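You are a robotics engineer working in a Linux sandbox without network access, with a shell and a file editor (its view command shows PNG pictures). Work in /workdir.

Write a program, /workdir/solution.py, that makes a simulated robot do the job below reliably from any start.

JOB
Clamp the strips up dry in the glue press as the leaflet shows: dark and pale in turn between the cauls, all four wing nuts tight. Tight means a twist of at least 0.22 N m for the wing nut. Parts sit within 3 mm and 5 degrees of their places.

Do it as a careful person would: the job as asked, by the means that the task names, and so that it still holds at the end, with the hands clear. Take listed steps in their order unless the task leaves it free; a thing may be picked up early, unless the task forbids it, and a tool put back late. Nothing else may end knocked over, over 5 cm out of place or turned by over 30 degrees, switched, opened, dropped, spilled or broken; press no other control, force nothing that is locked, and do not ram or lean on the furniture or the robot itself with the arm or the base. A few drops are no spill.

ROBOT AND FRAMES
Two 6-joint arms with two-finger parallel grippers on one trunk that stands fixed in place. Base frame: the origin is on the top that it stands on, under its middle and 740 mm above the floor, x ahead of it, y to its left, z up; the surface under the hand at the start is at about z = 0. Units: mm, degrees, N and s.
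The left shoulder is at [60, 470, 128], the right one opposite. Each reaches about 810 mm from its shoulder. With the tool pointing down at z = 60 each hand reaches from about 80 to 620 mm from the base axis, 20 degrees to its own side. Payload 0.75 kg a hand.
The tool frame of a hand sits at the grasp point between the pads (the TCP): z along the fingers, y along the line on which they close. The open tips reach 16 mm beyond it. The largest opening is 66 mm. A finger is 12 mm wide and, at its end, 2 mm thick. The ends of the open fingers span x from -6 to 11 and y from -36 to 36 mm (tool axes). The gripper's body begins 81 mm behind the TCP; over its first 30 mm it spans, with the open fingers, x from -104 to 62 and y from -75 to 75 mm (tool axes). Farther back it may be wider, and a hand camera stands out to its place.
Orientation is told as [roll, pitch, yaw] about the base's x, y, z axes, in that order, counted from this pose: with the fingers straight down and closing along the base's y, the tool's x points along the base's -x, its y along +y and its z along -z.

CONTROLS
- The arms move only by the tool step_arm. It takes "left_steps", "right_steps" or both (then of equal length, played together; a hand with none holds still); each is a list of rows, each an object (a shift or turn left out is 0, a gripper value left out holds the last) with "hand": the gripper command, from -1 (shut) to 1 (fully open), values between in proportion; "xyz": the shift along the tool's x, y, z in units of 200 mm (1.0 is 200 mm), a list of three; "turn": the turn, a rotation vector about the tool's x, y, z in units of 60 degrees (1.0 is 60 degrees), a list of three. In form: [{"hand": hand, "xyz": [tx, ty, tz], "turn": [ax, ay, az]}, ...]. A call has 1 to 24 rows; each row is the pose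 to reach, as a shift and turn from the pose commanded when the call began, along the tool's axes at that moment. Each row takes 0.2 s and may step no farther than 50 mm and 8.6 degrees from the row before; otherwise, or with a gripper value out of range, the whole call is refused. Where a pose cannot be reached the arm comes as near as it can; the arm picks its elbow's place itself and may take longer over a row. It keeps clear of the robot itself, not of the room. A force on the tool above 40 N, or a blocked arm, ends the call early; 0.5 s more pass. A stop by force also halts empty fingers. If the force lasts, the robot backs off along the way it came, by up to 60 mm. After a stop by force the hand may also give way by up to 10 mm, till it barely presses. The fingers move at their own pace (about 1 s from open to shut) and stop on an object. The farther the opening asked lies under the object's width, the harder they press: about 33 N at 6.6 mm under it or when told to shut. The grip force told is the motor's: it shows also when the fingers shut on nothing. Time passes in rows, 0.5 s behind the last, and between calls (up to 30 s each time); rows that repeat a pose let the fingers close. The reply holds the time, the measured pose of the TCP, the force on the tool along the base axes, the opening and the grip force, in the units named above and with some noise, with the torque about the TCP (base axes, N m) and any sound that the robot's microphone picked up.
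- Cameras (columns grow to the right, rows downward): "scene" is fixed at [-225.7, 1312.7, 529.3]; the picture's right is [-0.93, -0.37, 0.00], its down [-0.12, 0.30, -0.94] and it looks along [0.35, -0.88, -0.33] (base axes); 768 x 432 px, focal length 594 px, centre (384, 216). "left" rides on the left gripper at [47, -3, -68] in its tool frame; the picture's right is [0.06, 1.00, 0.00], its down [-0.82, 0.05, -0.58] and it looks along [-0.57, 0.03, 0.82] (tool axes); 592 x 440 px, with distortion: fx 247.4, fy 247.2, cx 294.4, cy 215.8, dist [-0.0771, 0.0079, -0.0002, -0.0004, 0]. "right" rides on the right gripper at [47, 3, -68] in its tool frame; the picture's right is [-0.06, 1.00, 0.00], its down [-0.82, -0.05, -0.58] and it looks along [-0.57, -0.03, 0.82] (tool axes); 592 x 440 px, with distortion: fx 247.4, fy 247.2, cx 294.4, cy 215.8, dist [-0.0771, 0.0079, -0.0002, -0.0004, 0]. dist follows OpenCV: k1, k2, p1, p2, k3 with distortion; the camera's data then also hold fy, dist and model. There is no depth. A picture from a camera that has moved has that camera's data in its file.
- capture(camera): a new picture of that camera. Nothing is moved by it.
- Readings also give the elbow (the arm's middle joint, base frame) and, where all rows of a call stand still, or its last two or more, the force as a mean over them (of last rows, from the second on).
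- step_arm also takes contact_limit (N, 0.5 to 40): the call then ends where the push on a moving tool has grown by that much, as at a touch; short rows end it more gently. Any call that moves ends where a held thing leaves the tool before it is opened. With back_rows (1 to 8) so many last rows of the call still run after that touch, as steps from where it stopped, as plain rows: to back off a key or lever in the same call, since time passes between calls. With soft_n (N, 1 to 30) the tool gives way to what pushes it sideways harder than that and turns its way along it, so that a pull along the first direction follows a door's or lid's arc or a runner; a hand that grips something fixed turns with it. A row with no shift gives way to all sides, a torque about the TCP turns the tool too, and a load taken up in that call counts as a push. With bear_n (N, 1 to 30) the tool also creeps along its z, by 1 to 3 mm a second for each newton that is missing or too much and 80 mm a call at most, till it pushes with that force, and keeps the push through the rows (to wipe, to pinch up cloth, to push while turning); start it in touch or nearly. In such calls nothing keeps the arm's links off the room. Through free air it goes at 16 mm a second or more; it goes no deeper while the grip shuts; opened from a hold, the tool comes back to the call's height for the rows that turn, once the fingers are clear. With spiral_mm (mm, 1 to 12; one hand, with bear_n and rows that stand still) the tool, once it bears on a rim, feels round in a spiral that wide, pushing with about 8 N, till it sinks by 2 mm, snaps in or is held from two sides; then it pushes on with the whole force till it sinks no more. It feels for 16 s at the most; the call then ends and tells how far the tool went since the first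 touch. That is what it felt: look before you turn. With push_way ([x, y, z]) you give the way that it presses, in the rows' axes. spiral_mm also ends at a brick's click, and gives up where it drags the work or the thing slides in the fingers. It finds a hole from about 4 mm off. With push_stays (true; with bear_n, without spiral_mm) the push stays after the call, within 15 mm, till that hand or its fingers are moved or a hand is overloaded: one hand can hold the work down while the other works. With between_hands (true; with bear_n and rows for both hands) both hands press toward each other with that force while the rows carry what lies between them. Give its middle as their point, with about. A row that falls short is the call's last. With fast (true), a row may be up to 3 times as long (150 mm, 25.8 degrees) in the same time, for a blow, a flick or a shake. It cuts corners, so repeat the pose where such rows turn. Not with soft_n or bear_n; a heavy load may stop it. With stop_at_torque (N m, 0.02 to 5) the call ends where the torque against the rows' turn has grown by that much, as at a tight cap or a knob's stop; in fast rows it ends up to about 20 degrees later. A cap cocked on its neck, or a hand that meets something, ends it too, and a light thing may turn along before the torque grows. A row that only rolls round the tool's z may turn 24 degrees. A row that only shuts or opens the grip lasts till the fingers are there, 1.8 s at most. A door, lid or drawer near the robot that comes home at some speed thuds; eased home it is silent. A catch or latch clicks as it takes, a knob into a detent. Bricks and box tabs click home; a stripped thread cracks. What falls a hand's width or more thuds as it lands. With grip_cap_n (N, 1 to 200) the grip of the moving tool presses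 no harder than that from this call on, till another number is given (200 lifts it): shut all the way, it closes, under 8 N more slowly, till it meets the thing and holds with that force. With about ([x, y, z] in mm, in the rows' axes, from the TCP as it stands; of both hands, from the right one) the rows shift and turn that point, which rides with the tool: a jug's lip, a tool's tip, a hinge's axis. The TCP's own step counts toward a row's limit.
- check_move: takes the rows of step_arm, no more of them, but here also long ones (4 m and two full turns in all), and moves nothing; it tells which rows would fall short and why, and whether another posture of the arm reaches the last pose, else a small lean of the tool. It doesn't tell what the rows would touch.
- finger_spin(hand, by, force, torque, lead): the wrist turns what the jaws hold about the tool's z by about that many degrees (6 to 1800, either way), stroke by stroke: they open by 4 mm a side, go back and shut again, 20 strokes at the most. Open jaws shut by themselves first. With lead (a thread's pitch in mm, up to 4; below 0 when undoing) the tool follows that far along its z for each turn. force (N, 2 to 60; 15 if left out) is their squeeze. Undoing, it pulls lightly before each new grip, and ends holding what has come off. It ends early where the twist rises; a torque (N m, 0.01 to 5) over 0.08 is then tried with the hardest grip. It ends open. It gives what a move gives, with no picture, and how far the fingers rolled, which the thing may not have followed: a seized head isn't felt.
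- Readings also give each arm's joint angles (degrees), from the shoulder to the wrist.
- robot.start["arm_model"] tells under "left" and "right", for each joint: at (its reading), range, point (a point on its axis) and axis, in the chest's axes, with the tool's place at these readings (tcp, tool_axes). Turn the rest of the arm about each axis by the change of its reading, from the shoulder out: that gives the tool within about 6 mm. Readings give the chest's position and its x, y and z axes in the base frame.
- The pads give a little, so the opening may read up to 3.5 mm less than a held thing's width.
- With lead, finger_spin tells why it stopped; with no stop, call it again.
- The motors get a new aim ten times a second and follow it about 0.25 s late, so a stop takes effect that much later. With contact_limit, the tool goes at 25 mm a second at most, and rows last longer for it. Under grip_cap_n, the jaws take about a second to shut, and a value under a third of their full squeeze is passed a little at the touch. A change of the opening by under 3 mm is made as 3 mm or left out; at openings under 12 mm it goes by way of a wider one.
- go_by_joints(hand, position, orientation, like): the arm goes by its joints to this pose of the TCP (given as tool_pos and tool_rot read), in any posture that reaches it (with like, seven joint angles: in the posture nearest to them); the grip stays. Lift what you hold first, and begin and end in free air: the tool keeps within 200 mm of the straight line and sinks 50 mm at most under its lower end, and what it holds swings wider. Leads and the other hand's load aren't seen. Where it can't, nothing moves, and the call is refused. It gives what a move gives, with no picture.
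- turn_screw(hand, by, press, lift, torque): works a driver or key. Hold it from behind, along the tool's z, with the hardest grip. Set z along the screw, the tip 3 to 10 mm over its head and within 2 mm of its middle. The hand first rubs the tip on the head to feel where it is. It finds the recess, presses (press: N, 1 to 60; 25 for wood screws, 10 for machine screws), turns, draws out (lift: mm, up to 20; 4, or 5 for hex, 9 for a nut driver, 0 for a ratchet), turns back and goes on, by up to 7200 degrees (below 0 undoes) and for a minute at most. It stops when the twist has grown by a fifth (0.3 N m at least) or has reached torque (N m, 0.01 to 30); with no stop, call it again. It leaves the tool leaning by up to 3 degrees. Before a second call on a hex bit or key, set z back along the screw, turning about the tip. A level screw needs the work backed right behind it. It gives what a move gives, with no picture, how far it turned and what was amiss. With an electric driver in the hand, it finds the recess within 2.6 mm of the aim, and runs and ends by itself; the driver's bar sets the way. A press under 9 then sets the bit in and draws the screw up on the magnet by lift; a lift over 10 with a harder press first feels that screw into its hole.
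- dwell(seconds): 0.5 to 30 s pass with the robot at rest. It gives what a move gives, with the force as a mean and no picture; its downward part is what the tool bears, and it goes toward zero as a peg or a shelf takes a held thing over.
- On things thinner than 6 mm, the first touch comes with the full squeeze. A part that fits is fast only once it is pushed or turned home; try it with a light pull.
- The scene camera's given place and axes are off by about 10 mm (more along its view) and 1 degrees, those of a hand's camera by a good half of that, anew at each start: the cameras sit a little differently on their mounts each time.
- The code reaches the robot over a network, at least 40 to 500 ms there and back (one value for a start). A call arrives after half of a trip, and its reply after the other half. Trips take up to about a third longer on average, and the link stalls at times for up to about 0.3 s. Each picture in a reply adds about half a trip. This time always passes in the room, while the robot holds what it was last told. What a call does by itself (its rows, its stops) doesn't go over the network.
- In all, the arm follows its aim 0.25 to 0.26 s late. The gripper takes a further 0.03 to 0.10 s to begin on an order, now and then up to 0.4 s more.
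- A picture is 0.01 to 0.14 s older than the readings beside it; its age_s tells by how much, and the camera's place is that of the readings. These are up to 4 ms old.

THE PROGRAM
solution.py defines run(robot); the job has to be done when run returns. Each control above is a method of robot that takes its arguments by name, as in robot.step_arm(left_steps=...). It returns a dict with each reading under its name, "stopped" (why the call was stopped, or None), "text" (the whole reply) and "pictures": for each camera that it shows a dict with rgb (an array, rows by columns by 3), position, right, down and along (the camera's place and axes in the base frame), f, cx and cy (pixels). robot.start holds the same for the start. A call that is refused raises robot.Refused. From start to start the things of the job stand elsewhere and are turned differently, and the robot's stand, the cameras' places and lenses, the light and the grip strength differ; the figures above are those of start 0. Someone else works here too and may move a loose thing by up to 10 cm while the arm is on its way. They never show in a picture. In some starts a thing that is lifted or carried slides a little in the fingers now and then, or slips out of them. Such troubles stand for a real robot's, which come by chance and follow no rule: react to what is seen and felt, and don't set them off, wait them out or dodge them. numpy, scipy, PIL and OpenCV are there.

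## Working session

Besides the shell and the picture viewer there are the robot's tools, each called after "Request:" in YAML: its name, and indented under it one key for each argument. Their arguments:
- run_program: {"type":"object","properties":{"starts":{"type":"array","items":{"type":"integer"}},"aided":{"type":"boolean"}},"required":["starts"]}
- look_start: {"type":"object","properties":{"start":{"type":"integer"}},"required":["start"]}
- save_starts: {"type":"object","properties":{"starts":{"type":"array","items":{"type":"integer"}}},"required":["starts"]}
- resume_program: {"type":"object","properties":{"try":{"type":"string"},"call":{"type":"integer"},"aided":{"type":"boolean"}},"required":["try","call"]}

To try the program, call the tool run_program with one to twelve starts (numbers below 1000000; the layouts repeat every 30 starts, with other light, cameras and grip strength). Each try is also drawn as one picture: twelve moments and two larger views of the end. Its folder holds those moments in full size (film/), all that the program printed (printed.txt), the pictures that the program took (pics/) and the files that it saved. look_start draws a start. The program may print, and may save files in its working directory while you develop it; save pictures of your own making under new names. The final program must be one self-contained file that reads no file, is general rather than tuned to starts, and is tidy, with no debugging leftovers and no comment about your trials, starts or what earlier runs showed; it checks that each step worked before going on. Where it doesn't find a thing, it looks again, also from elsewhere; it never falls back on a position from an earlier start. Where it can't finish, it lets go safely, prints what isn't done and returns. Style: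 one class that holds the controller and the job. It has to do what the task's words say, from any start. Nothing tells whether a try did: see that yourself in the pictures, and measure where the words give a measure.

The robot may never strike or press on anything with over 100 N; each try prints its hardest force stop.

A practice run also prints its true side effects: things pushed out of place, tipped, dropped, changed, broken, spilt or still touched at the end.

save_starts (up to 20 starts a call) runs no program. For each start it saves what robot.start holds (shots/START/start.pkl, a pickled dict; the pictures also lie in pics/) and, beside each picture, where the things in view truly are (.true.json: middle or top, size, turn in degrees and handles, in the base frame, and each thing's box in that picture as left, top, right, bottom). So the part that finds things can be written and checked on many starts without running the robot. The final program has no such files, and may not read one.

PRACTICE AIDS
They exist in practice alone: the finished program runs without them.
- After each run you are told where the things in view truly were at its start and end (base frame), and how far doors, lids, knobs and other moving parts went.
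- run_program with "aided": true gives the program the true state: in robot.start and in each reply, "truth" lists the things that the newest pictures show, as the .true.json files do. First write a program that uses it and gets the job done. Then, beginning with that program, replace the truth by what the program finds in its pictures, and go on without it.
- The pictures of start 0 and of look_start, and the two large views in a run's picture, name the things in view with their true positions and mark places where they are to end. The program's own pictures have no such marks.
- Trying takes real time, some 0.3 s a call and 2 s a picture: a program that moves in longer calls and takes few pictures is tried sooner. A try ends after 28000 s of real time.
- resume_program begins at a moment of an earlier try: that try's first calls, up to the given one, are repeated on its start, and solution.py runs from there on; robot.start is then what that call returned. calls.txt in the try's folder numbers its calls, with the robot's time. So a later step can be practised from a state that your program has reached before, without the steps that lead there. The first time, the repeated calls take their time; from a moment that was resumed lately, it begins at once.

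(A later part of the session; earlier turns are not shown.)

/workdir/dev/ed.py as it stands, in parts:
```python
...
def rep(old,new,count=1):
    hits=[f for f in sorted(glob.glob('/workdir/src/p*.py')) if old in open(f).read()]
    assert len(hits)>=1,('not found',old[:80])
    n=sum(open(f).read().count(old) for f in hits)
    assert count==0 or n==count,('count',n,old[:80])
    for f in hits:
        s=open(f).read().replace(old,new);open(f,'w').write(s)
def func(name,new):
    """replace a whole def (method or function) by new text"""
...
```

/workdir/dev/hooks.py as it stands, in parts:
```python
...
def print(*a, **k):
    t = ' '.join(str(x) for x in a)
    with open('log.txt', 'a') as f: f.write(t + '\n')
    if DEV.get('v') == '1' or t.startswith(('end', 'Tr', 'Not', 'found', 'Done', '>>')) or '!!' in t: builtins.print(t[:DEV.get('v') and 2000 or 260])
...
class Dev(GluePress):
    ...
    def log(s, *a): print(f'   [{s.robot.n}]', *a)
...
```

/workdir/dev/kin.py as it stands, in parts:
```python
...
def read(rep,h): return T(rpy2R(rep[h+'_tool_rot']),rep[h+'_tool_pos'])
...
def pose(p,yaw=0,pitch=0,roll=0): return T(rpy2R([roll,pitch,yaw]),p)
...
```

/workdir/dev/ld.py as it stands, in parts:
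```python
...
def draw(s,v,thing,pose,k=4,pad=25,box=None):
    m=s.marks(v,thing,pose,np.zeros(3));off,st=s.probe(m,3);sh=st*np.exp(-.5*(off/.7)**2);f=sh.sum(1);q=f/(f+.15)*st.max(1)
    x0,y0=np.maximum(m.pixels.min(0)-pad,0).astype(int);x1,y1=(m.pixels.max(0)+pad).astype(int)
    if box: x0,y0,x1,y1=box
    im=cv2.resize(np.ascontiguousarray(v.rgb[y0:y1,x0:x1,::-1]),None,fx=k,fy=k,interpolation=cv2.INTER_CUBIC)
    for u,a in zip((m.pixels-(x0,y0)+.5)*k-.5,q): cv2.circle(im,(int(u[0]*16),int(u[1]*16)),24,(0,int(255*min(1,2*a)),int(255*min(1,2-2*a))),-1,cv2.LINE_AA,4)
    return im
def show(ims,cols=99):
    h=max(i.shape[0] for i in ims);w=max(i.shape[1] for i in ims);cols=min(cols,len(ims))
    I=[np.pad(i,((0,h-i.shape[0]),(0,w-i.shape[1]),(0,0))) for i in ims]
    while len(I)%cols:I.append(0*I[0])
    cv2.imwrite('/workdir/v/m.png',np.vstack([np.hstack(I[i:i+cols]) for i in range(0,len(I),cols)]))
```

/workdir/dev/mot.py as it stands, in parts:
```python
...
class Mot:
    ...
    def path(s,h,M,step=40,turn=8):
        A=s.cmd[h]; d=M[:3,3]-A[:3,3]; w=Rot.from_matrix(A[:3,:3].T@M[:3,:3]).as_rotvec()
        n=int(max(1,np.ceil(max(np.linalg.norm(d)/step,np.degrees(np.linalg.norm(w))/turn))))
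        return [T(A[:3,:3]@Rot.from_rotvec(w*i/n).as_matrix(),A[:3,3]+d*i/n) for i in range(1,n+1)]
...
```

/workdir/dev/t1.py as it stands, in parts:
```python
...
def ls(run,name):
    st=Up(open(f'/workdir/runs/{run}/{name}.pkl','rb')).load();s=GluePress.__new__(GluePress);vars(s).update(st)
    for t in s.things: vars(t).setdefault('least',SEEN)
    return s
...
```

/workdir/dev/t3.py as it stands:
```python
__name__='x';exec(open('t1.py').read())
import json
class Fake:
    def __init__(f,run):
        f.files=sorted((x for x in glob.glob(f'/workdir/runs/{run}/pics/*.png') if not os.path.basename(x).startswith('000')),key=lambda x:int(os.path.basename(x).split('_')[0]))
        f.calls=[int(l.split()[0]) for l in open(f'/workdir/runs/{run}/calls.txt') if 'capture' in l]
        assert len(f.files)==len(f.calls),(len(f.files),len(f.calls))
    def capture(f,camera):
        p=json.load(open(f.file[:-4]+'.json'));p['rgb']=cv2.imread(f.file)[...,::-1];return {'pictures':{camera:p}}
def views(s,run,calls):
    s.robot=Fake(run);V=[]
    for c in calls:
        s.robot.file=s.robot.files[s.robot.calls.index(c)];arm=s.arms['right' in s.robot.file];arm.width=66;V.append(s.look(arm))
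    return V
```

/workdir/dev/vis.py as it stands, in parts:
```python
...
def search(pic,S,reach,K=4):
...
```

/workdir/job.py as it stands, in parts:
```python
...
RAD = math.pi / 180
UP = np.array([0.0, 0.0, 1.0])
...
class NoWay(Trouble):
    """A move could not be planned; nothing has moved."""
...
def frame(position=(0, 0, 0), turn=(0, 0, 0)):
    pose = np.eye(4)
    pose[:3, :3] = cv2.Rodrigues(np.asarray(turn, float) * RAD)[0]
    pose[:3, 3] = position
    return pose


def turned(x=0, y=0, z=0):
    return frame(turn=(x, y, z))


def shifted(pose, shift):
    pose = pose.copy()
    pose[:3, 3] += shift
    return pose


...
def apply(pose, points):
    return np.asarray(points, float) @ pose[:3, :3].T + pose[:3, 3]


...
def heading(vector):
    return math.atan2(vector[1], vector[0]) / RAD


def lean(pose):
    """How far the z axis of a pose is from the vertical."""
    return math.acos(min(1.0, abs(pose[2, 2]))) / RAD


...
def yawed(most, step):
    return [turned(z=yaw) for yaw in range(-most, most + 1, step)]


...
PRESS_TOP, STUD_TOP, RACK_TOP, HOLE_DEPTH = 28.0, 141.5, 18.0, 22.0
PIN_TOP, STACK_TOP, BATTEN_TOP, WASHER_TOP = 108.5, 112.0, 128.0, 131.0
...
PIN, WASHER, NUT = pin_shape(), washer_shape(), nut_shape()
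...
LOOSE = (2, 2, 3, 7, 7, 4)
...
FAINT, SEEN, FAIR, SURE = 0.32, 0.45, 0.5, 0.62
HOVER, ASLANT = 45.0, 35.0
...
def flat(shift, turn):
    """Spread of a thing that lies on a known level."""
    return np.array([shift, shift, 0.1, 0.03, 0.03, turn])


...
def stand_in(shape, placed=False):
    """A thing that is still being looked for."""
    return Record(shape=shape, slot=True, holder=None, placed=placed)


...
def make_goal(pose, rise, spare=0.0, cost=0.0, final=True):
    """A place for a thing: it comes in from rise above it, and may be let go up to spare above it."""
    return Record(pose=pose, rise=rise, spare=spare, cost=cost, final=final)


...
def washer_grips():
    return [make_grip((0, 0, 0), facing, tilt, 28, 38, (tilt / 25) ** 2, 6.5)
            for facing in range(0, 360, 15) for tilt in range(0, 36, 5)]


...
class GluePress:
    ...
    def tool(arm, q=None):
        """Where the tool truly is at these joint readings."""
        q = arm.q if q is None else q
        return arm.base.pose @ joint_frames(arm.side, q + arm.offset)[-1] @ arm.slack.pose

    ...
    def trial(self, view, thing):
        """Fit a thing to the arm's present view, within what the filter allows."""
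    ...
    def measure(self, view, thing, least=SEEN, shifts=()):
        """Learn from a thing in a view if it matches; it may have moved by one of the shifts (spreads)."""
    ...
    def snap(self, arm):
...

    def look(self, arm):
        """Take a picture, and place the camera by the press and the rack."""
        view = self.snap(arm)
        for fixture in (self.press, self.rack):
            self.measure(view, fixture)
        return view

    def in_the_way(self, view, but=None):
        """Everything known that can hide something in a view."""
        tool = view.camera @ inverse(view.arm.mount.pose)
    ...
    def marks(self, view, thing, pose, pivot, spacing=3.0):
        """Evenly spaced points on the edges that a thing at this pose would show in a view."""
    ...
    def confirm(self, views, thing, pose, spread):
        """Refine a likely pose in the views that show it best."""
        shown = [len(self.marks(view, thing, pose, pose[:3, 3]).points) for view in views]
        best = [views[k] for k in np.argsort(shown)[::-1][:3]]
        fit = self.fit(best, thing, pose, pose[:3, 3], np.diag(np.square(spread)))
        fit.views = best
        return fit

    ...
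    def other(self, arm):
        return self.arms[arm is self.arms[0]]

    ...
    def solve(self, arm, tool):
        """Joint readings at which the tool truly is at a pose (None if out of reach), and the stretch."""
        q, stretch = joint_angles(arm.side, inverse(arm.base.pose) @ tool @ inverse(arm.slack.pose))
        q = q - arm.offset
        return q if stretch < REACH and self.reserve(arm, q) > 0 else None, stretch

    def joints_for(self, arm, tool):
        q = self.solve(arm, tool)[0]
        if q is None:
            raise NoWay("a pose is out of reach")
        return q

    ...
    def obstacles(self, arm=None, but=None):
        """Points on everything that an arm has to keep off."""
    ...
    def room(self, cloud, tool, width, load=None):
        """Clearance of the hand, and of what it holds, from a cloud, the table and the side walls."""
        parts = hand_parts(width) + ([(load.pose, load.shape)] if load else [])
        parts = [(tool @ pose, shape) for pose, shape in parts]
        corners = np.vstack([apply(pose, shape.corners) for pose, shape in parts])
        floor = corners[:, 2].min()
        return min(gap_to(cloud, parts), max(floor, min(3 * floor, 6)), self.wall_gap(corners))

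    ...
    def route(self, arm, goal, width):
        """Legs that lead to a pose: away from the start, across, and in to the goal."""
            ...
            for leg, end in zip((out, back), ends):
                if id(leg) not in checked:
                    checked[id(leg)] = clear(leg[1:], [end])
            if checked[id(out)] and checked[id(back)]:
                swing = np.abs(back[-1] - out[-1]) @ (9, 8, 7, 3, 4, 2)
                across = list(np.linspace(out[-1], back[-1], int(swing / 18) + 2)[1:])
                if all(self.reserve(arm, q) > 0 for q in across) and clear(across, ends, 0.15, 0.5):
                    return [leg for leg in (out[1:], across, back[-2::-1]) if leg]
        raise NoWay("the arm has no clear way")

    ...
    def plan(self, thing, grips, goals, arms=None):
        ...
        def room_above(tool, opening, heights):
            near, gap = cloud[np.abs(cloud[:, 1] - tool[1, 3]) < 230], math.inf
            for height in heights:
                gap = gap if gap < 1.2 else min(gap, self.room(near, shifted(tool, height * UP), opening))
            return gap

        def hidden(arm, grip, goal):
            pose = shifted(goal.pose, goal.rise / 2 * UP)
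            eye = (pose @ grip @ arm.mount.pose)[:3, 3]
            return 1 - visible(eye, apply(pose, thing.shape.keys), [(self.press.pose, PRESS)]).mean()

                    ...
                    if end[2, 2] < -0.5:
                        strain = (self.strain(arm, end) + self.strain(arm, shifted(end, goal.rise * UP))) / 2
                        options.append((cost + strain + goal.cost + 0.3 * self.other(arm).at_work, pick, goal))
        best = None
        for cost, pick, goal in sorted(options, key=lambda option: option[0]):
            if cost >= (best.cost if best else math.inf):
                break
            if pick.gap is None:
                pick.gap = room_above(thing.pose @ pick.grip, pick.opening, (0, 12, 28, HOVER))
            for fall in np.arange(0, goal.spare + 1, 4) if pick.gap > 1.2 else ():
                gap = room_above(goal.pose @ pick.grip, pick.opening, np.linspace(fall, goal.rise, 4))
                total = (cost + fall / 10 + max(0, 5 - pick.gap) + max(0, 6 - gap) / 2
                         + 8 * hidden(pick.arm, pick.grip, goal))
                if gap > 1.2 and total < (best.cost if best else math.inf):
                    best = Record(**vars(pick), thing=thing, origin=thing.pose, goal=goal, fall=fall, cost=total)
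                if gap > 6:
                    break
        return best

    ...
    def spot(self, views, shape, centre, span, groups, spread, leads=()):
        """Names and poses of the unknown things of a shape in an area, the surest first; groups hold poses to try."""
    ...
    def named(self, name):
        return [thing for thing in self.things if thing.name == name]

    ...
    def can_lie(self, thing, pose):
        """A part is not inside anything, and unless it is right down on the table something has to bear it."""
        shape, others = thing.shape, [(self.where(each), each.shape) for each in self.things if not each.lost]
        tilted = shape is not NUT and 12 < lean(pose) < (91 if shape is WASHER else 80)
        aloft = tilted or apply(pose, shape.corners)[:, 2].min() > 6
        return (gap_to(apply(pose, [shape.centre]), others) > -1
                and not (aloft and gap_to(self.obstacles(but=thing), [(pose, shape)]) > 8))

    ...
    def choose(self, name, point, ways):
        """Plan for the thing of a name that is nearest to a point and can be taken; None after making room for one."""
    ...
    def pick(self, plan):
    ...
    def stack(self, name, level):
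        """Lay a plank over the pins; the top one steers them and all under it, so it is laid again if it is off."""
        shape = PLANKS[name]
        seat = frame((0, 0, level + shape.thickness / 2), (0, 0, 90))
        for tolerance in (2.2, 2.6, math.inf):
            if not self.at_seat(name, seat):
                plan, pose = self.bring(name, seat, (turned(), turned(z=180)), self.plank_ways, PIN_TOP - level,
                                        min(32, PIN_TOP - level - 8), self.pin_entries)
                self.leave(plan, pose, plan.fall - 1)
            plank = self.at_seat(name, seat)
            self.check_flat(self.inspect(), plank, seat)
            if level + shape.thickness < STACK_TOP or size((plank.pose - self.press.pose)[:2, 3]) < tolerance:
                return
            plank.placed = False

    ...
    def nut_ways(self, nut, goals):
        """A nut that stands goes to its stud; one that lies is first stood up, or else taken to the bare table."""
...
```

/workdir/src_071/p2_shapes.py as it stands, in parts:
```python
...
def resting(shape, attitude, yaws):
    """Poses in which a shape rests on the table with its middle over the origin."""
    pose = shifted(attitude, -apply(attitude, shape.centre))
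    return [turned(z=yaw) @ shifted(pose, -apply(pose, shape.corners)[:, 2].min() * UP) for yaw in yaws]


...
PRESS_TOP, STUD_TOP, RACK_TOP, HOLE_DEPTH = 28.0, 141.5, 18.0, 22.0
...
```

```bash
cd /workdir; python3 - <<'E'
import glob,re
for run in '060_start51 070_start123 070_start127 070_start130 072_start134 072_start138 072_start139'.split():
    L=open(f'/workdir/runs/{run}/log.txt').read().split('\n')
    cur=0;first=None;lastok=None
    for i,l in enumerate(L):
        m=re.search(r'\[(\d+)\] see rack: (ok|NO) ([\d.]+) n(\d+)',l)
        if m and int(m[4])>60:
            if m[2]=='NO':
                cur+=1;first=i if cur==1 else first
                if cur==8:break
            else: cur=0
    print('=====',run)
    for l in [x for x in L[max(0,first-14):first+6] if 'identify' not in x]: print(l[:175])
E
sed -n 40,60p dev/hooks.py
```

```text
===== 060_start51
== stage 15 persist ['set_washer', (-42, 64)] call 409 wall 529 cpu 117
   [409] plan washer: left cost 2.6 gap 4.3 fall 0.0 open 38 | at [421.  91.  40.] lean 0 q6 -85 str 537 -> at [208.  66. 142.] lean 0 q6 73 str 482 (4.0s)
   [413] see washer: ok 0.86 n67 twist [-1.07 -0.24  0.07 -0.02  0.03  0.  ]
   [415] see washer: ok 0.86 n78 twist [-0.    0.03  0.13 -0.06  0.1  -0.  ]
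   [416] settle 1 -> 0.47 (tol 1.2) [0.3 1.4 3.7] [-0.2  0.2 -1. ]
   [420] settle 2 -> 0.77 (tol 0.8) [-1.2  0.3 -0.3] [-0.4 -1.   0.1] [ 0.5 -0.4  0.8]
   [421] grip 26.6 force 32.9
   [423] see rack: NO 0.25 n143 twist [-0.29 -0.24 -0.47 -0.05  0.06  0.  ]
   [423] see washer held: ok 0.83*/0.83/0.83 n85 twist [ 2.31  1.36 -0.23 -0.39  1.06 -0.03]
   [426] see washer held: ok 0.75*/0.78/0.80 n87 twist [-0.12 -0.04  0.21 -0.1   0.06  0.  ]
   [427] settle 0 -> 0.49 (tol 1.5) [0.2 0.  1. ]
   [428] see washer held: ok 0.80*/0.81/0.78 n87 twist [-0.1  -0.03  0.19  0.03  0.23  0.  ]
   [429] settle 0 -> 0.50 (tol 0.8) [-0.4  0.2  0.5]
===== 070_start123
   [476] settle 0 -> 1.06 (tol 1.5) [ 0.8 -0.4  1.1]
   [477] see washer held: ok 0.80*/0.80/0.80 n96 twist [-0.04 -0.01 -0.01 -0.03  0.08 -0.01]
   [478] settle 0 -> 0.76 (tol 0.8) [-0.1  0.  -1.9]
   [480] see washer held: ok 0.81*/0.80/0.80 n86 twist [-0.02 -0.01 -0.03 -0.03  0.04 -0.  ]
   [480] poke True off [-0.39 -0.63 -5.87] lean 0.1
   [484] see washer: ok 0.83 n78 twist [-0.5  -0.23  0.52  0.28 -0.39  0.02]
   [484] seated washer [ 41.53  63.79 130.02] lean 0.4
== stage 17 persist ['set_washer', (-42, -64)] call 484 wall 1218 cpu 202
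   [484] plan washer: right cost 2.3 gap 4.4 fall 0.0 open 38 | at [474. -89.  40.] lean 10 q6 -6 str 541 -> at [256. -63. 142.] lean 10 q6 67 str 487 (2.2s)
   [488] see washer: ok 0.86 n71 twist [-0.04 -0.85  0.12  0.05 -0.1  -0.  ]
   [490] see washer: ok 0.86 n81 twist [-0.05 -0.05  0.06 -0.01 -0.06  0.  ]
   [491] settle 1 -> 0.88 (tol 1.2) [-0.3  1.   3.3] [-0.8  0.2  0.5]
   [496] settle 3 -> 0.99 (tol 0.8) [0.8 0.4 0.6] [ 0.1 -1.2 -2. ] [ 0.8 -0.2  0.7] [ 0.8 -0.1 -1.2]
   [497] grip 27.1 force 32.8
   [499] see rack: NO 0.16 n192 twist [ 0.04  0.2   0.11  0.03 -0.02 -0.03]
   [499] see washer held: ok 0.85*/0.85/0.85 n91 twist [-1.39  2.    0.12 -0.1  -0.36 -0.01]
   [501] see washer held: ok 0.83*/0.83/0.83 n91 twist [-0.03  0.   -0.02 -0.04 -0.05  0.  ]
   [502] settle 0 -> 1.16 (tol 1.5) [-0.4  1.1  0.9]
   [503] see washer held: ok 0.85*/0.85/0.85 n91 twist [-0.03  0.02 -0.01 -0.07 -0.02 -0.  ]
   [506] settle 2 -> 0.48 (tol 0.8) [-1.2  0.9 -0.8] [0.2 1.  1.4] [ 0.4 -0.1  0. ]
===== 070_start127
== stage 15 persist ['set_washer', (-42, 64)] call 410 wall 881 cpu 131
   [410] plan washer: left cost 2.6 gap 4.3 fall 0.0 open 38 | at [368.  40.  40.] lean 0 q6 -81 str 543 -> at [155.  15. 142.] lean 0 q6 77 str 514 (6.3s)
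   [414] see washer: ok 0.86 n68 twist [-0.99 -0.28  0.19 -0.04  0.15 -0.  ]
   [416] see washer: ok 0.86 n80 twist [ 0.03 -0.03  0.14 -0.04  0.1  -0.  ]
   [418] settle 2 -> 0.52 (tol 1.2) [-0.2  0.3  4.1] [-1.6 -0.5 -2.8] [ 0.4 -0.3  0.6]
   [422] settle 2 -> 0.46 (tol 0.8) [-0.4  0.8 -1. ] [ 0.7 -0.5 -0. ] [-0.1  0.4 -0.3]
   [423] grip 27.3 force 21.9
   [425] see rack: NO 0.21 n141 twist [ 0.62 -0.01  0.04 -0.07  0.01 -0.16]
   [425] see washer held: ok 0.85*/0.85/0.85 n90 twist [ 0.02  1.97 -0.1   0.04  0.89  0.01]
   [428] see washer held: ok 0.81*/0.79/0.79 n91 twist [-0.11 -0.05  0.1   0.4   0.19  0.01]
   [429] settle 0 -> 1.04 (tol 1.5) [ 0.2  1.  -0.4]
   [430] see washer held: ok 0.82*/0.82/0.82 n91 twist [-0.06 -0.02  0.04  0.15  0.1   0.  ]
   [435] settle 4 -> 0.71 (tol 0.8) [-0.9  0.8 -0.3] [-0.2 -1.1  1.4] [-0.4 -1.2  0. ] [-0.9  0.8  0. ] [-0.6  0.4  0.3]
===== 070_start130
   [484] settle 0 -> 0.94 (tol 1.5) [ 0.6 -0.6  0.6]
   [485] see washer held: ok 0.76*/0.76/0.75 n90 twist [-0.04 -0.02  0.03  0.04 -0.01 -0.  ]
   [486] settle 0 -> 0.67 (tol 0.8) [-0.4 -0.2 -1.3]
   [488] see washer held: ok 0.73*/0.74/0.55 n82 twist [-0.01 -0.02 -0.05 -0.02 -0.    0.  ]
   [488] poke True off [-0.55 -0.3  -7.39] lean 0.2
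   [492] see washer: ok 0.75 n72 twist [-0.62  0.31  0.47  0.17 -0.53  0.02]
   [492] seated washer [ 41.44  64.27 129.94] lean 0.5
== stage 17 persist ['set_washer', (-42, -64)] call 492 wall 1022 cpu 144
   [492] plan washer: right cost 2.8 gap 3.7 fall 0.0 open 38 | at [484. -89.  40.] lean 10 q6 -8 str 548 -> at [255. -62. 142.] lean 10 q6 68 str 487 (1.7s)
   [496] see washer: ok 0.85 n80 twist [-0.66 -0.44  0.12  0.04 -0.12 -0.  ]
   [498] see washer: ok 0.85 n93 twist [-0.03  0.02  0.11 -0.05 -0.09  0.  ]
   [499] settle 1 -> 1.19 (tol 1.2) [-1.4 -0.5  1.4] [1.  0.5 0.8]
   [503] settle 2 -> 0.80 (tol 0.8) [-1.3 -0.2 -1.1] [1.2 1.1 2.9] [-0.   0.7  0.8]
   [504] grip 26.9 force 33.9
   [506] see rack: NO 0.28 n170 twist [-0.61 -0.19  0.33  0.   -0.01 -0.07]
   [506] see washer held: ok 0.76*/0.76/0.76 n104 twist [-0.1   1.39  0.29  0.39 -0.42  0.03]
   [508] see washer held: ok 0.79*/0.80/0.80 n104 twist [-0.01 -0.03 -0.06 -0.02 -0.09  0.  ]
   [509] settle 0 -> 0.56 (tol 1.5) [-0.1  0.2  1.3]
   [510] see washer held: ok 0.78*/0.78/0.79 n104 twist [-0.01 -0.   -0.01 -0.06  0.01 -0.  ]
   [511] settle 0 -> 0.80 (tol 0.8) [-0.6  0.1 -1.4]
===== 072_start134
found pale strip 246 moved [  -8.11  -41.53 -138.31] lean 6 placed False
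   [246] plan pale strip: right cost 1.4 gap 8.0 fall 0 open 55 | at [ 300. -165.   27.] lean 21 q6 20 str 331 -> at [242.   2.  67.] lean 15 q6 -29 str 476 (0.3s)
   [249] see pale strip: ok 0.87 n188 twist [ 0.54  0.34 -0.01  0.12  0.   -0.04]
   [251] see rack: NO 0.44 n109 twist [ 0.01 -0.04  0.12  0.   -0.02 -0.  ]
   [251] see pale strip: ok 0.87 n202 twist [-0.1  -0.03  0.13  0.12  0.07  0.01]
   [253] settle 2 -> 1.24 (tol 1.2) [-0.1  0.5  3.3] [-1.5  1.5  0.2] [-1.   0.8 -0.5]
   [255] settle 0 -> 0.62 (tol 0.8) [-0.6  0.1  0.3]
   [256] grip 43.2 force 22.8
   [258] see pale strip held: ok 0.84*/0.84/0.85 n208 twist [ 0.    0.75  0.42  0.02 -0.13  0.37]
===== 072_start138
== stage 15 persist ['set_washer', (-42, 64)] call 513 wall 2023 cpu 454
   [513] plan washer: left cost 2.8 gap 4.4 fall 0.0 open 38 | at [421.  90.  40.] lean 0 q6 -86 str 537 -> at [208.  63. 142.] lean 0 q6 73 str 484 (4.5s)
   [517] see washer: ok 0.86 n70 twist [-0.73 -0.49  0.1  -0.05  0.06 -0.  ]
   [519] see washer: ok 0.85 n82 twist [ 0.02  0.09  0.09 -0.05  0.1   0.  ]
   [521] settle 2 -> 0.43 (tol 1.2) [-0.1  0.4  3.8] [-0.6  1.1 -2. ] [-0.2 -0.4  0.1]
   [523] settle 0 -> 0.24 (tol 0.8) [-0.1  0.  -0.6]
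   [524] grip 27.1 force 33.0
   [526] see rack: NO 0.23 n138 twist [ 0.51  1.06  0.16 -0.    0.05  0.03]
   [526] see washer held: ok 0.82*/0.82/0.82 n95 twist [ 0.48 -0.21  0.15 -0.06  0.33 -0.01]
   [529] see washer held: ok 0.78*/0.78/0.74 n95 twist [-0.06 -0.04  0.1  -0.02  0.05 -0.  ]
   [530] settle 0 -> 0.72 (tol 1.5) [-0.6  0.4  0.4]
   [531] see washer held: ok 0.80*/0.80/0.77 n95 twist [-0.03 -0.01  0.03  0.02 -0.02  0.  ]
   [532] settle 0 -> 0.51 (tol 0.8) [-0.4 -0.1  0.8]
===== 072_start139
== stage 15 persist ['set_washer', (-42, 64)] call 503 wall 1276 cpu 240
   [503] plan washer: left cost 2.5 gap 4.4 fall 0.0 open 38 | at [419.  92.  40.] lean 0 q6 -86 str 534 -> at [206.  67. 142.] lean 0 q6 72 str 480 (4.6s)
   [507] see washer: ok 0.86 n79 twist [-0.58 -0.24  0.11 -0.04  0.06 -0.  ]
   [509] see washer: ok 0.85 n94 twist [-0.01  0.03  0.19 -0.06  0.13 -0.  ]
   [510] settle 1 -> 0.91 (tol 1.2) [-0.1  0.6  3.3] [ 0.  -0.2 -2.2]
   [512] settle 0 -> 0.65 (tol 0.8) [-0.5  0.2 -0.8]
   [513] grip 27.2 force 25.9
   [515] see rack: NO 0.15 n140 twist [-0.33 -0.17 -0.03  0.03  0.    0.01]
   [515] see washer held: ok 0.83*/0.83/0.83 n111 twist [ 0.64  0.4   0.04  0.14  0.41 -0.  ]
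   [518] see washer held: ok 0.76*/0.77/0.77 n111 twist [-0.06 -0.02  0.08  0.16  0.02  0.01]
   [520] settle 1 -> 1.43 (tol 1.5) [-1.1 -0.7 -2. ] [-0.  -1.4  0.1]
   [521] see washer held: ok 0.77*/0.79/0.79 n111 twist [-0.08 -0.01  0.1  -0.01  0.15 -0.  ]
   [523] settle 1 -> 0.31 (tol 0.8) [-0.   0.8 -0. ] [0.3 0.2 0.1]
        s.ov = None
    def snap(s, arm):
        v = super().snap(arm); v.n = s.robot.n; s.flush(); os.makedirs('ov', exist_ok=True); os.makedirs('views', exist_ok=True)
        s.ov = (v, f'ov/{v.n:04d}.jpg', cv2.resize(v.rgb[:, :, ::-1], None, fx=2, fy=2, interpolation=cv2.INTER_CUBIC))
        if s.rack and DEV.get('views', '1') == '1':
            with open(f'views/{v.n:04d}.pkl', 'wb') as f: Pk(f).dump((s.state(), v))
        return v
    def state(s): return {k: v for k, v in vars(s).items() if k not in ('robot', 'ov', 'depth', 'skip', 'stage', 'last_fit', 'trials', 'tq', 'fuse')}
    def measure(s, view, thing, *a, **k):
        s.trials = []; r = super().measure(view, thing, *a, **k); f = r or max(s.trials, key=lambda f: f.match); ms = '/'.join(f'{t.match:.2f}' + '*' * (t is f and len(s.trials) > 1) for t in s.trials); s.trials = []
        if s.ov is not None and s.ov[0] is view and f is not None:
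            m = s.marks(view, thing, s.where(thing) if r else f.pose, np.zeros(3))
            for u in (m.pixels + .5) * 2 - .5: cv2.circle(s.ov[2], (int(u[0] * 16), int(u[1] * 16)), 14, (0, 255, 0) if r else (0, 0, 255), -1, cv2.LINE_AA, 4)
            if s.rack and (thing not in (s.press, s.rack) or size(f.twist[:3]) > 1.5 and r or f.count > 60 and not r):
                s.log(f'see {getattr(thing, "name", "fingers")}{" held" if thing.holder else ""}: {"ok" if r else "NO"} {ms} n{f.count} twist', f.twist)
        return r
    def trial(s, *a, **k):
        f = super().trial(*a, **k); s.trials.append(f); return f
    def settle(s, arm, tool, tol, *a, **k):
        n = s.robot.n; s.trace = [s.tool(arm)[:3, 3] - tool[:3, 3]]; s.tgt = tool; r = super().settle(arm, tool, tol, *a, **k)
        s.log(f'settle {s.robot.n - n} -> {r:.2f} (tol {tol})', *[np.round(t, 1) for t in s.trace]); s.trace = None; return r
```

```bash
cd /workdir; python3 - <<'E'
import glob,re,math
for f in sorted(glob.glob('/workdir/runs/07[02]_start*/log.txt')):
    R=[]
    for l in open(f):
        m=re.search(r'seated (green caul|pale strip|dark strip) \[ *(\S+) +(\S+) +(\S+) *\]',l)
        if m and float(m[4])>80: R.append(f'{float(m[4]):.0f}:({float(m[2]):.1f},{float(m[3]):.1f})')
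    print(f.split('/')[3],*R)
E
ls runs/072_start143/views runs/070_start123/views | head; grep -n "^SEEN\|SURE *=\|^FAINT\|^def flat\|^PINCH\|^FINGERTIP\|def hand_pose" -A2 src/p[123]*.py | head -50; sed -n 157,179p src/p2_shapes.py
```

```text
070_start122 85:(-0.3,1.4) 95:(-0.8,-0.7) 106:(-0.6,1.0)
070_start123 85:(0.6,-1.6) 95:(1.6,-0.6) 106:(0.7,-0.6)
070_start124 85:(0.9,0.6) 95:(1.3,0.3) 106:(1.4,-0.5)
070_start125 85:(-0.1,-0.1) 95:(-0.5,0.9) 106:(-0.4,0.9)
070_start126 86:(0.1,-2.6) 95:(-0.0,0.1) 106:(0.1,-0.5)
070_start127 85:(1.9,0.4) 95:(1.6,-0.6) 106:(1.9,0.3)
070_start128 85:(-0.0,0.3) 95:(-0.1,-1.0) 106:(-0.1,0.4)
070_start129 85:(1.2,0.3) 95:(1.8,-0.3) 106:(0.5,0.4)
070_start130 86:(-1.5,-1.5) 96:(-1.8,1.2) 106:(-0.2,0.2)
070_start131 85:(0.5,1.0) 95:(-1.2,0.0) 106:(-1.1,1.0)
070_start132 85:(-0.3,1.8) 95:(-0.8,2.2) 106:(-1.2,-0.1)
070_start133 85:(-1.6,1.1) 95:(-0.2,0.5) 106:(0.3,1.2)
072_start134 85:(1.4,0.8) 95:(1.4,-0.7) 106:(0.6,-0.4)
072_start135 85:(1.5,-1.2) 95:(1.5,-1.1) 106:(1.2,-2.0) 106:(1.0,0.0)
072_start136 85:(0.5,1.0) 95:(-0.9,1.3) 106:(-0.7,2.1) 106:(-0.8,1.1)
072_start137 85:(-0.3,1.4) 95:(0.4,-0.5) 106:(0.1,0.4)
072_start138 85:(-0.4,0.4) 95:(0.1,0.3) 106:(0.4,-0.6)
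072_start139 85:(-0.2,-0.1) 95:(0.4,-0.8) 106:(0.4,-0.2)
072_start143 85:(0.8,-0.4) 95:(1.1,-0.3) 106:(2.0,1.3) 106:(1.4,1.5)
072_start146 85:(-1.0,1.7) 95:(-1.1,1.9) 106:(-1.1,1.5)
072_start147 85:(0.7,0.0) 95:(0.9,0.1) 106:(1.1,1.0)
runs/070_start123/views:

runs/072_start143/views:
0069.pkl
0071.pkl
0077.pkl
0079.pkl
0088.pkl
0090.pkl
0092.pkl
src/p1_geometry.py:139:PINCH = np.array([4.0, 0.0, 12.0])
src/p1_geometry.py:140:FINGERTIP = 15.5
src/p1_geometry.py-141-OPEN = 66.0
src/p1_geometry.py-142-
--
src/p1_geometry.py:188:def hand_pose(position, facing=0, tilt=0):
src/p1_geometry.py-189-    """Tool pose with the camera looking toward facing and the fingers tilted that way."""
src/p1_geometry.py-190-    return frame(position, (0, 0, facing)) @ turned(y=-tilt) @ TOOL_DOWN
--
src/p3_state.py:8:FAINT, SEEN, FAIR, SURE = 0.32, 0.45, 0.5, 0.62
src/p3_state.py-9-HOVER, ASLANT = 45.0, 35.0
src/p3_state.py-10-TIGHT, TWIST_PER_DEGREE = 0.36, 0.08
--
src/p3_state.py:18:def flat(shift, turn):
src/p3_state.py-19-    """Spread of a thing that lies on a known level."""
src/p3_state.py-20-    return np.array([shift, shift, 0.1, 0.03, 0.03, turn])
                  spacing=10.0)
ARM_FOOT = make_shape([post(0, 0, 115, (0, 22)), post(0, 0, 75, (22, 170))], spacing=10.0)
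PALM = make_shape([box((-41, 26), (-78, 78), (-120, -82)), box((-24, 24), (-52, 52), (-84, -66)),
                   box((-38, 38), (-38, 38), (-235, -120)), box((-124, -40), (-23, 23), (-148, -94)),
                   box((43, 61), (-11, 11), (-88, -66))], spacing=10.0)
FINGER = finger_shape()
HAND_CORNERS = np.vstack([PALM.corners, box((-1.3, 8.5), (-35, 35), [FINGERTIP])])
STRIP, CAUL = plank_shape(210, 44, 10, 88, 5.5), plank_shape(210, 44, 12, 88, 5.5)
BATTEN = plank_shape(116, 28, 16, 42, 5)
PIN, WASHER, NUT = pin_shape(), washer_shape(), nut_shape()


def finger_outline(width):
    """The edges of both fingers that stand out against a bright wall, in the tool frame."""
    edges = []
    for s in (1, -1):
        for start, end, darker in (((-3.31, 0.41, 10), (-19.68, 5.01, -35), (0, 1, 0)),
                                   ((9.65, 4.1, 10), (14.74, 14.74, -15), (0, -1, -1))):
            ends = (np.array([start, end]) + (0, width / 2, 0)) * (1, s, 1)
            edges.append(line(*ends, unit(darker) * (1, s, 1)))
    return Record(planes=[], edges=np.vstack(edges), rounds=(), centre=np.zeros(3), radius=60.0)
```

```bash
cd /workdir/dev; cat > t9.py <<'E'
__name__='x';exec(open('t3.py').read())
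import re
for run,st,stud in (('070_start123','state_16',(-42,-64)),('070_start127','state_14',(-42,64)),('070_start130','state_16',(-42,-64)),('072_start138','state_14',(-42,64)),('072_start139','state_14',(-42,64)),('070_start122','state_14',(-42,64)),('070_start124','state_14',(-42,64)),('070_start125','state_16',(-42,-64))):
    f=sorted(glob.glob(f'/workdir/runs/{run}/{st}_*.pkl'))[0]
    s=ls(run,os.path.basename(f)[:-4])
    seat=frame((*stud,129.5));goals=[make_goal(s.press.pose@seat@sp,STUD_TOP-BATTEN_TOP+22) for sp in yawed(180,15)]
    ways=(lambda t:s.washer_ways(t,goals)) if hasattr(s,'washer_ways') else (lambda t:(washer_grips(),goals))
    p=s.choose('washer',apply(s.press.pose,seat[:3,3]*(1,10,1)),ways);tool=p.thing.pose@p.grip
    print(run,p.arm.name,'cost %.1f gap %.1f'%(p.cost,p.gap),'angle to rail %.0f'%(math.acos(abs(tool[:3,1]@s.rack.pose[:3,1]))/RAD),'lean %.0f'%lean(tool),'shut gap %.1f'%s.room(s.obstacles(but=p.thing),tool,27),'stretch %.0f'%s.solve(p.arm,tool)[1])
E
python3 t9.py
```

```text
070_start123 right cost 2.3 gap 4.4 angle to rail 45 lean 10 shut gap 0.9 stretch 541
070_start127 left cost 2.6 gap 4.3 angle to rail 45 lean 0 shut gap 0.8 stretch 543
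070_start130 right cost 2.8 gap 3.7 angle to rail 45 lean 10 shut gap 0.9 stretch 548
072_start138 left cost 2.8 gap 4.4 angle to rail 45 lean 0 shut gap 1.0 stretch 537
072_start139 left cost 2.5 gap 4.4 angle to rail 45 lean 0 shut gap 1.2 stretch 534
070_start122 right cost 1.8 gap 5.0 angle to rail 60 lean 10 shut gap 3.4 stretch 563
070_start124 left cost 2.5 gap 4.3 angle to rail 45 lean 0 shut gap 0.9 stretch 545
070_start125 right cost 2.8 gap 3.8 angle to rail 60 lean 15 shut gap 1.9 stretch 496
```

```bash
cd /workdir/dev; cat ed.py; cat > e1.py <<'E'
from ed import *
rep('''                pick.gap = room_above(thing.pose @ pick.grip, pick.opening, (0, 12, 28, HOVER))
''','''                pick.gap = room_above(thing.pose @ pick.grip, pick.opening, (0, 12, 28, HOVER))
                # As they shut on a washer, the fingers could catch the rail under it and turn the rack.
                pick.shut = room_above(thing.pose @ pick.grip, pick.width, [0] if thing.shape is WASHER else [])
''')
rep('''                         + 8 * hidden(pick.arm, pick.grip, goal))''','''                         + 1.5 * max(0, 3.5 - pick.shut) + 8 * hidden(pick.arm, pick.grip, goal))''')
rep('for tolerance in (2.2, 2.6, math.inf):','for tolerance in (1.8, 2.2, 2.6, math.inf):')
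E
python3 e1.py; cat ld.py | head -20; python3 t9.py
cat > t10.py <<'E'
__name__='x';exec(open('t3.py').read())
s=ls('072_start146','state_21_1099')
for t in s.things: t.lost=False
seat=frame((42,-64,STUD_TOP-4.5));goals=[make_goal(s.press.pose@seat@sp,26.5) for sp in yawed(180,15)]
for k in range(3):
    t0=time.time();p=s.choose('wing nut',apply(s.press.pose,seat[:3,3]*(1,10,1)),lambda t:s.nut_ways(t,goals));tool=p.thing.pose@p.grip;arm=p.arm
    goal=shifted(tool,HOVER*UP);cloud=s.obstacles(arm)
    print(arm.name,p.cost,p.gap,p.goal.final,tool[:3,3],heading(-tool[:,0]),lean(tool),time.time()-t0,'start',s.tool(arm)[:3,3],s.tool(s.other(arm))[:3,3],s.other(arm).at_work)
    print([round(s.room(cloud,shifted(goal,h*UP),p.opening),1) for h in range(-45,160,15)])
    print([round(s.solve(arm,shifted(goal,h*UP))[1]) for h in range(-45,160,15)])
    try: s.route(arm,goal,p.opening);print('ok');break
    except NoWay as e: print(e);arm.tried.append(s.joints_for(arm,tool))
E
python3 t10.py
```

```text
import glob
def rep(old,new,count=1):
    hits=[f for f in sorted(glob.glob('/workdir/src/p*.py')) if old in open(f).read()]
    assert len(hits)>=1,('not found',old[:80])
    n=sum(open(f).read().count(old) for f in hits)
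    assert count==0 or n==count,('count',n,old[:80])
    for f in hits:
        s=open(f).read().replace(old,new);open(f,'w').write(s)
def func(name,new):
    """replace a whole def (method or function) by new text"""
    import re
    for f in sorted(glob.glob('/workdir/src/p*.py')):
        s=open(f).read();m=re.search(r'^( *)(@staticmethod\n *)?def '+name+r'\(',s,re.M)
        if m:
            ind=len(m.group(1));L=s[m.start():].split('\n');k=2 if m.group(2) else 1
            while k<len(L) and (not L[k].strip() or len(L[k])-len(L[k].lstrip())>ind):k+=1
            tail='\n'.join(L[k:]);new=new.strip('\n')
            open(f,'w').write(s[:m.start()]+(new+('\n\n' if ind and (tail.startswith(' ') or not tail) else '\n\n\n') if new else '')+tail);return
    raise KeyError(name)
import sys,os,glob
src=''.join(open(f).read() for f in sorted(glob.glob('/workdir/src/p*.py')))
DEV={}
exec(src); exec(open('/workdir/dev/hooks.py').read())
def load(run,call):
    st,v=Up(open(glob.glob(f'/workdir/runs/{run}*/views/{call:04d}.pkl')[0],'rb')).load()
    s=GluePress.__new__(GluePress);vars(s).update({'dark_from':44.0,**st});return s,v
def loadstate(run,stage):
    st=Up(open(glob.glob(f'/workdir/runs/{run}*/state_{stage:02d}_*.pkl')[0],'rb')).load()
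    s=GluePress.__new__(GluePress);vars(s).update({'dark_from':44.0,**st});return s
print=__import__('builtins').print
def draw(s,v,thing,pose,k=4,pad=25,box=None):
    m=s.marks(v,thing,pose,np.zeros(3));off,st=s.probe(m,3);sh=st*np.exp(-.5*(off/.7)**2);f=sh.sum(1);q=f/(f+.15)*st.max(1)
    x0,y0=np.maximum(m.pixels.min(0)-pad,0).astype(int);x1,y1=(m.pixels.max(0)+pad).astype(int)
    if box: x0,y0,x1,y1=box
    im=cv2.resize(np.ascontiguousarray(v.rgb[y0:y1,x0:x1,::-1]),None,fx=k,fy=k,interpolation=cv2.INTER_CUBIC)
    for u,a in zip((m.pixels-(x0,y0)+.5)*k-.5,q): cv2.circle(im,(int(u[0]*16),int(u[1]*16)),24,(0,int(255*min(1,2*a)),int(255*min(1,2-2*a))),-1,cv2.LINE_AA,4)
    return im
def show(ims,cols=99):
    h=max(i.shape[0] for i in ims);w=max(i.shape[1] for i in ims);cols=min(cols,len(ims))
070_start123 right cost 2.7 gap 5.3 angle to rail 60 lean 0 shut gap 3.9 stretch 574
070_start127 left cost 2.8 gap 4.0 angle to rail 60 lean 0 shut gap 4.0 stretch 544
070_start130 right cost 2.9 gap 4.0 angle to rail 60 lean 15 shut gap 3.0 stretch 533
072_start138 left cost 3.2 gap 3.8 angle to rail 60 lean 0 shut gap 3.8 stretch 538
072_start139 left cost 2.9 gap 4.0 angle to rail 60 lean 10 shut gap 2.9 stretch 503
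070_start122 right cost 1.9 gap 5.0 angle to rail 60 lean 10 shut gap 3.4 stretch 563
070_start124 left cost 3.0 gap 3.7 angle to rail 60 lean 0 shut gap 3.7 stretch 546
070_start125 right cost 3.3 gap 3.4 angle to rail 60 lean 0 shut gap 2.8 stretch 544
right 4.5856164648997035 1.225852628700899 True [351.19  12.09  21.27] 82.206057439939 0.8981618323819922 0.5119378566741943 start [ 320.67 -458.23  280.93] [320.97 462.32 282.94] False
[np.float64(1.2), np.float64(3.5), np.float64(7.9), np.float64(7.3), np.float64(7.1), np.float64(7.2), np.float64(16.1), np.float64(22.6), np.float64(25.5), np.float64(28.3), 30.0, 30.0, 30.0, 30.0]
[572, 575, 578, 581, 585, 589, 594, 598, 604, 609, 615, 621, 627, 634]
the arm has no clear way
left 7.2480579155571885 1.9927986809211227 True [350.93  10.24  22.06] -98.54587760112247 45.50590100858995 0.4840567111968994 start [320.97 462.32 282.94] [ 320.67 -458.23  280.93] False
[np.float64(2.0), np.float64(5.3), np.float64(10.9), np.float64(18.4), np.float64(28.9), 30.0, np.float64(28.4), np.float64(22.1), np.float64(22.4), np.float64(22.0), np.float64(24.6), 30.0, 30.0, 30.0]
[446, 447, 449, 452, 454, 458, 461, 466, 470, 475, 481, 487, 493, 500]
ok
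```

```bash
cd /workdir/dev; cat > e2.py <<'E'
from ed import *
rep('''        raise NoWay("the arm has no clear way")''','''        arm.tried += 2 * [self.joints_for(arm, goal)]
        raise NoWay("the arm has no clear way")''')
func('look','''
    def look(self, arm):
        """Take a picture, and place the camera by the press and the rack; the rack may have been nudged."""
        view = self.snap(arm)
        self.measure(view, self.press)
        if not self.measure(view, self.rack) and len(self.marks(view, self.rack, self.rack.pose, UP).points) > 130:
            self.measure(view, self.rack, SURE, [flat(3, 2)])
        return view
''')
E
python3 e2.py; cat > t11.py <<'E'
__name__='x';exec(open('t3.py').read())
run='072_start143';s=ls(run,'state_15_562');s.log=lambda *a:None
for c in (564,566,587,591,593,611,613,615,617):
    t0=time.time();v=views(s,run,[c])[0];f=s.trial(v,s.rack);print(c,s.rack.pose[:3,3].round(1),round(heading(s.rack.pose[:,0]),2),round(f.match,2),f.count,round(time.time()-t0,2))
s=ls(run,'state_17_753')
V=views(s,run,[758,760,762,764,766,768,770]);print(s.rack.pose[:3,3].round(1),round(heading(s.rack.pose[:,0]),2))
t=[x for x in s.named('washer') if x.lost][0];print(t.pose[:3,3],lean(t.pose))
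levels=[0,11,RACK_TOP,PRESS_TOP]
groups=[[shifted(p,l*UP) for l in levels for p in P] for P in (WASHER.rests,WASHER.props)]
for VV in (V[:4],V[4:]):
    t0=time.time();s.pictures=lambda *a:[]
    for name,pose in s.spot(VV,WASHER,t.pose[:3,3],(130,130),groups,LOOSE,[t.pose]): print(name,pose[:3,3].round(1),round(lean(pose)),s.can_lie(t,pose))
    print(time.time()-t0)
E
python3 t11.py; grep -n "def washer_shape" -A16 ../src/p2_shapes.py
```

```text
564 [449.8  29.5   0.3] 1.6 0.64 215 0.27
566 [449.7  29.5   0.3] 1.6 0.58 203 0.05
587 [449.8  29.5   0.3] 1.57 0.47 131 0.07
591 [450.1  29.3   0.3] 1.67 0.76 186 0.06
593 [450.1  29.3   0.2] 1.69 0.78 196 0.07
611 [450.1  29.1   0.3] 1.7 0.6 92 0.08
613 [450.1  29.1   0.3] 1.68 0.85 81 0.07
615 [450.1  29.1   0.3] 1.69 0.83 98 0.08
617 [450.1  29.1   0.3] 1.69 0.83 99 0.07
[449.9  29.3   0.2] 1.66
[398.58 108.88  12.29] 62.618897803760746
14.024668216705322
8.153022050857544
117:def washer_shape():
118-    shape = make_shape([post(0, 0, 14, (-1.5, 1.5))],
119-                       [ring((0, 0, 1.5), 14, 1), ring((0, 0, 1.5), 4.3, -1, 2)], spacing=3.0)
120-    shape.keys, shape.thickness = np.array([(0, 0, -1.5)]), 3
121-    shape.rests = resting(shape, np.eye(4), [0])
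122-    shape.props = propped(shape, [turned(y=tipped) for tipped in (20, 40, 60)], 30)
123-    shape.holds = [((0, 0, 0), range(0, 360, 15), 28)]
124-    shape.face = post(0, 0, 9, [1.5])
125-    return shape
126-
127-
128-def yawed(most, step):
129-    return [turned(z=yaw) for yaw in range(-most, most + 1, step)]
130-
131-
132-def finger_shape():
133-    """The finger on the tool's +y side, with the face of its tip at y = 0."""
```

```bash
cd /workdir/dev; grep -n "^def propped" -A8 ../src/p2_shapes.py; grep -n "^def seen_from_above" -A22 ../src/p*.py | cut -d- -f3- | cut -c1-170; grep -n "^def edges_shown" -A24 ../src/p*.py | cut -d- -f3- | cut -c1-170; cat > t12.py <<'E'
__name__='x';exec(open('t3.py').read())
run='072_start143'
s=ls(run,'state_17_753');s.log=lambda *a:None
V=views(s,run,[758,760,762,764,766,768,770,772,774,776,778,780,782,784,786])
t=[x for x in s.named('washer') if x.lost][0]
ims=[]
for tip in (60,70,80,88):
    for p in resting(WASHER,turned(y=-tip),[1.7]):
        p=shifted(p,(397,108,0));f=s.confirm(V[:7],stand_in(WASHER),p,LOOSE);print(tip,round(f.match,2),f.count,f.pose[:3,3].round(1),round(lean(f.pose)),f.pose[:3,2].round(2))
        if tip==70:best=f.pose
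for v in V:
    try: ims.append(draw(s,v,stand_in(WASHER),best,3,18));print(round(s.confirm([v],stand_in(WASHER),best,(.5,.5,.5,1,1,1)).match,2),end=' ')
    except Exception as e: print('-',end=' ')
show(ims,6)
E
python3 t12.py
```

```text
58:def propped(shape, attitudes, step):
59-    """Poses in which a fallen shape has its foot on the table and leans on something else."""
60-    return [pose for attitude in attitudes for pose in resting(shape, attitude, range(0, 360, step))]
61-
62-
63-# Besides its solids and edges, a part has keys (the points that must meet their places), rests and props
64-# (its usual and its odd poses), a face (points that show its colour) and holds (point, facings, width).
65-
66-def plank_shape(length, width, thickness, hole_at, hole):
../src/p2_shapes.py:239:def seen_from_above(shape, pose):
    """Points of a shape as seen from above, and what is expected of the layers of a view at them."""
    edges = edges_shown(shape, pose, 1000 * UP)
    edges = edges[visible(1000 * UP, apply(pose, edges[:, :3]), [(pose, shape)])]
    edges = edges[::max(1, len(edges) // 120)]
    edges[:, 6:9] *= (edges[:, 9:] > 2.5) | (not raised(shape, pose))
    (tx, ty), darker = ((edges[:, k:k + 3] @ pose[:2, :3].T).T for k in (3, 6))
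    either = ~edges[:, 6:9].any(1)
    wanted = np.c_[-darker.T, either * (ty * ty - tx * tx), either * -2 * tx * ty, 0 * tx]
    points, wanted = edges[:, :3], wanted * edges[:, 9:] / edges[:, 9].sum()
    if shape is PIN:
        # Any straight edge looks much like a pin, so its colour has to single it out.
        core = box([0], [0], range(-48, 49, 4))
        points, wanted = np.vstack([points, core]), np.vstack([0.4 * wanted, [np.eye(5)[4] / len(core)] * len(core)])
    return apply(pose, points), wanted


def gap_to(cloud, parts, most=30.0):
    """The least distance from a cloud of points to solids given as (pose, shape)."""
    gap = most
    for pose, shape in parts:
        offsets = cloud - apply(pose, shape.centre)
        local = apply(inverse(pose), cloud[np.einsum("ij,ij->i", offsets, offsets) < (shape.radius + most) ** 2])
../src/p2_shapes.py:191:def edges_shown(shape, pose, eye):
    """The sharp edges of a shape, and the outlines that its cones show to an eye."""
    edges, eye = [shape.all_edges if on_side(shape, pose) else shape.edges], apply(inverse(pose), eye)
    if shape is WASHER and abs(eye[2]) < 0.25 * size(eye):
        # Seen edge on, it would match any line.
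        return shape.edges[:0]
    for x, y, low_radius, low, high_radius, high in shape.rounds:
        radius, way = low_radius + (high_radius - low_radius) * (eye[2] - low) / (high - low), eye[:2] - (x, y)
        if abs(radius) < 0.8 * size(way):
            for s in (1, -1):
                out = turned(z=heading(way) + s * math.acos(radius / size(way)) / RAD)[:3, 0]
                edges.append(line((x, y, low) + low_radius * out, (x, y, high) + high_radius * out))
        elif low_radius != high_radius:
            radius, z = max((low_radius, low), (high_radius, high))
            edges.append(ring((x, y, z), radius))
    return np.vstack(edges)


def crossing(planes, eye, points, grow):
    """Where sight lines (0 at the eye, 1 at the point) enter and leave a solid; inf if they miss."""
    slope = (points - eye) @ planes[:, :3].T
    at = (grow - planes[:, :3] @ eye - planes[:, 3]) / np.where(np.abs(slope) < 1e-9, 1e-9, slope)
    enter, leave = np.where(slope < 0, at, -1e9).max(1), np.where(slope >= 0, at, 1e9).min(1)
    hit = (enter < leave) & (leave > 0)
    return np.where(hit, enter, np.inf), np.where(hit, leave, np.inf)
60 0.36 82 [398.6 108.3  13.4] 81 [-0.99 -0.02  0.16]
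70 0.39 83 [398.8 107.8  14.6] 83 [-0.99 -0.01  0.13]
80 0.0 0 [397. 108.  14.] 80 [-0.98 -0.03  0.17]
88 0.0 0 [397. 108.  14.] 88 [-1.   -0.03  0.03]
0.4 0.0 - - - - - - - - 0.2 0.28 0.27 - - 
```

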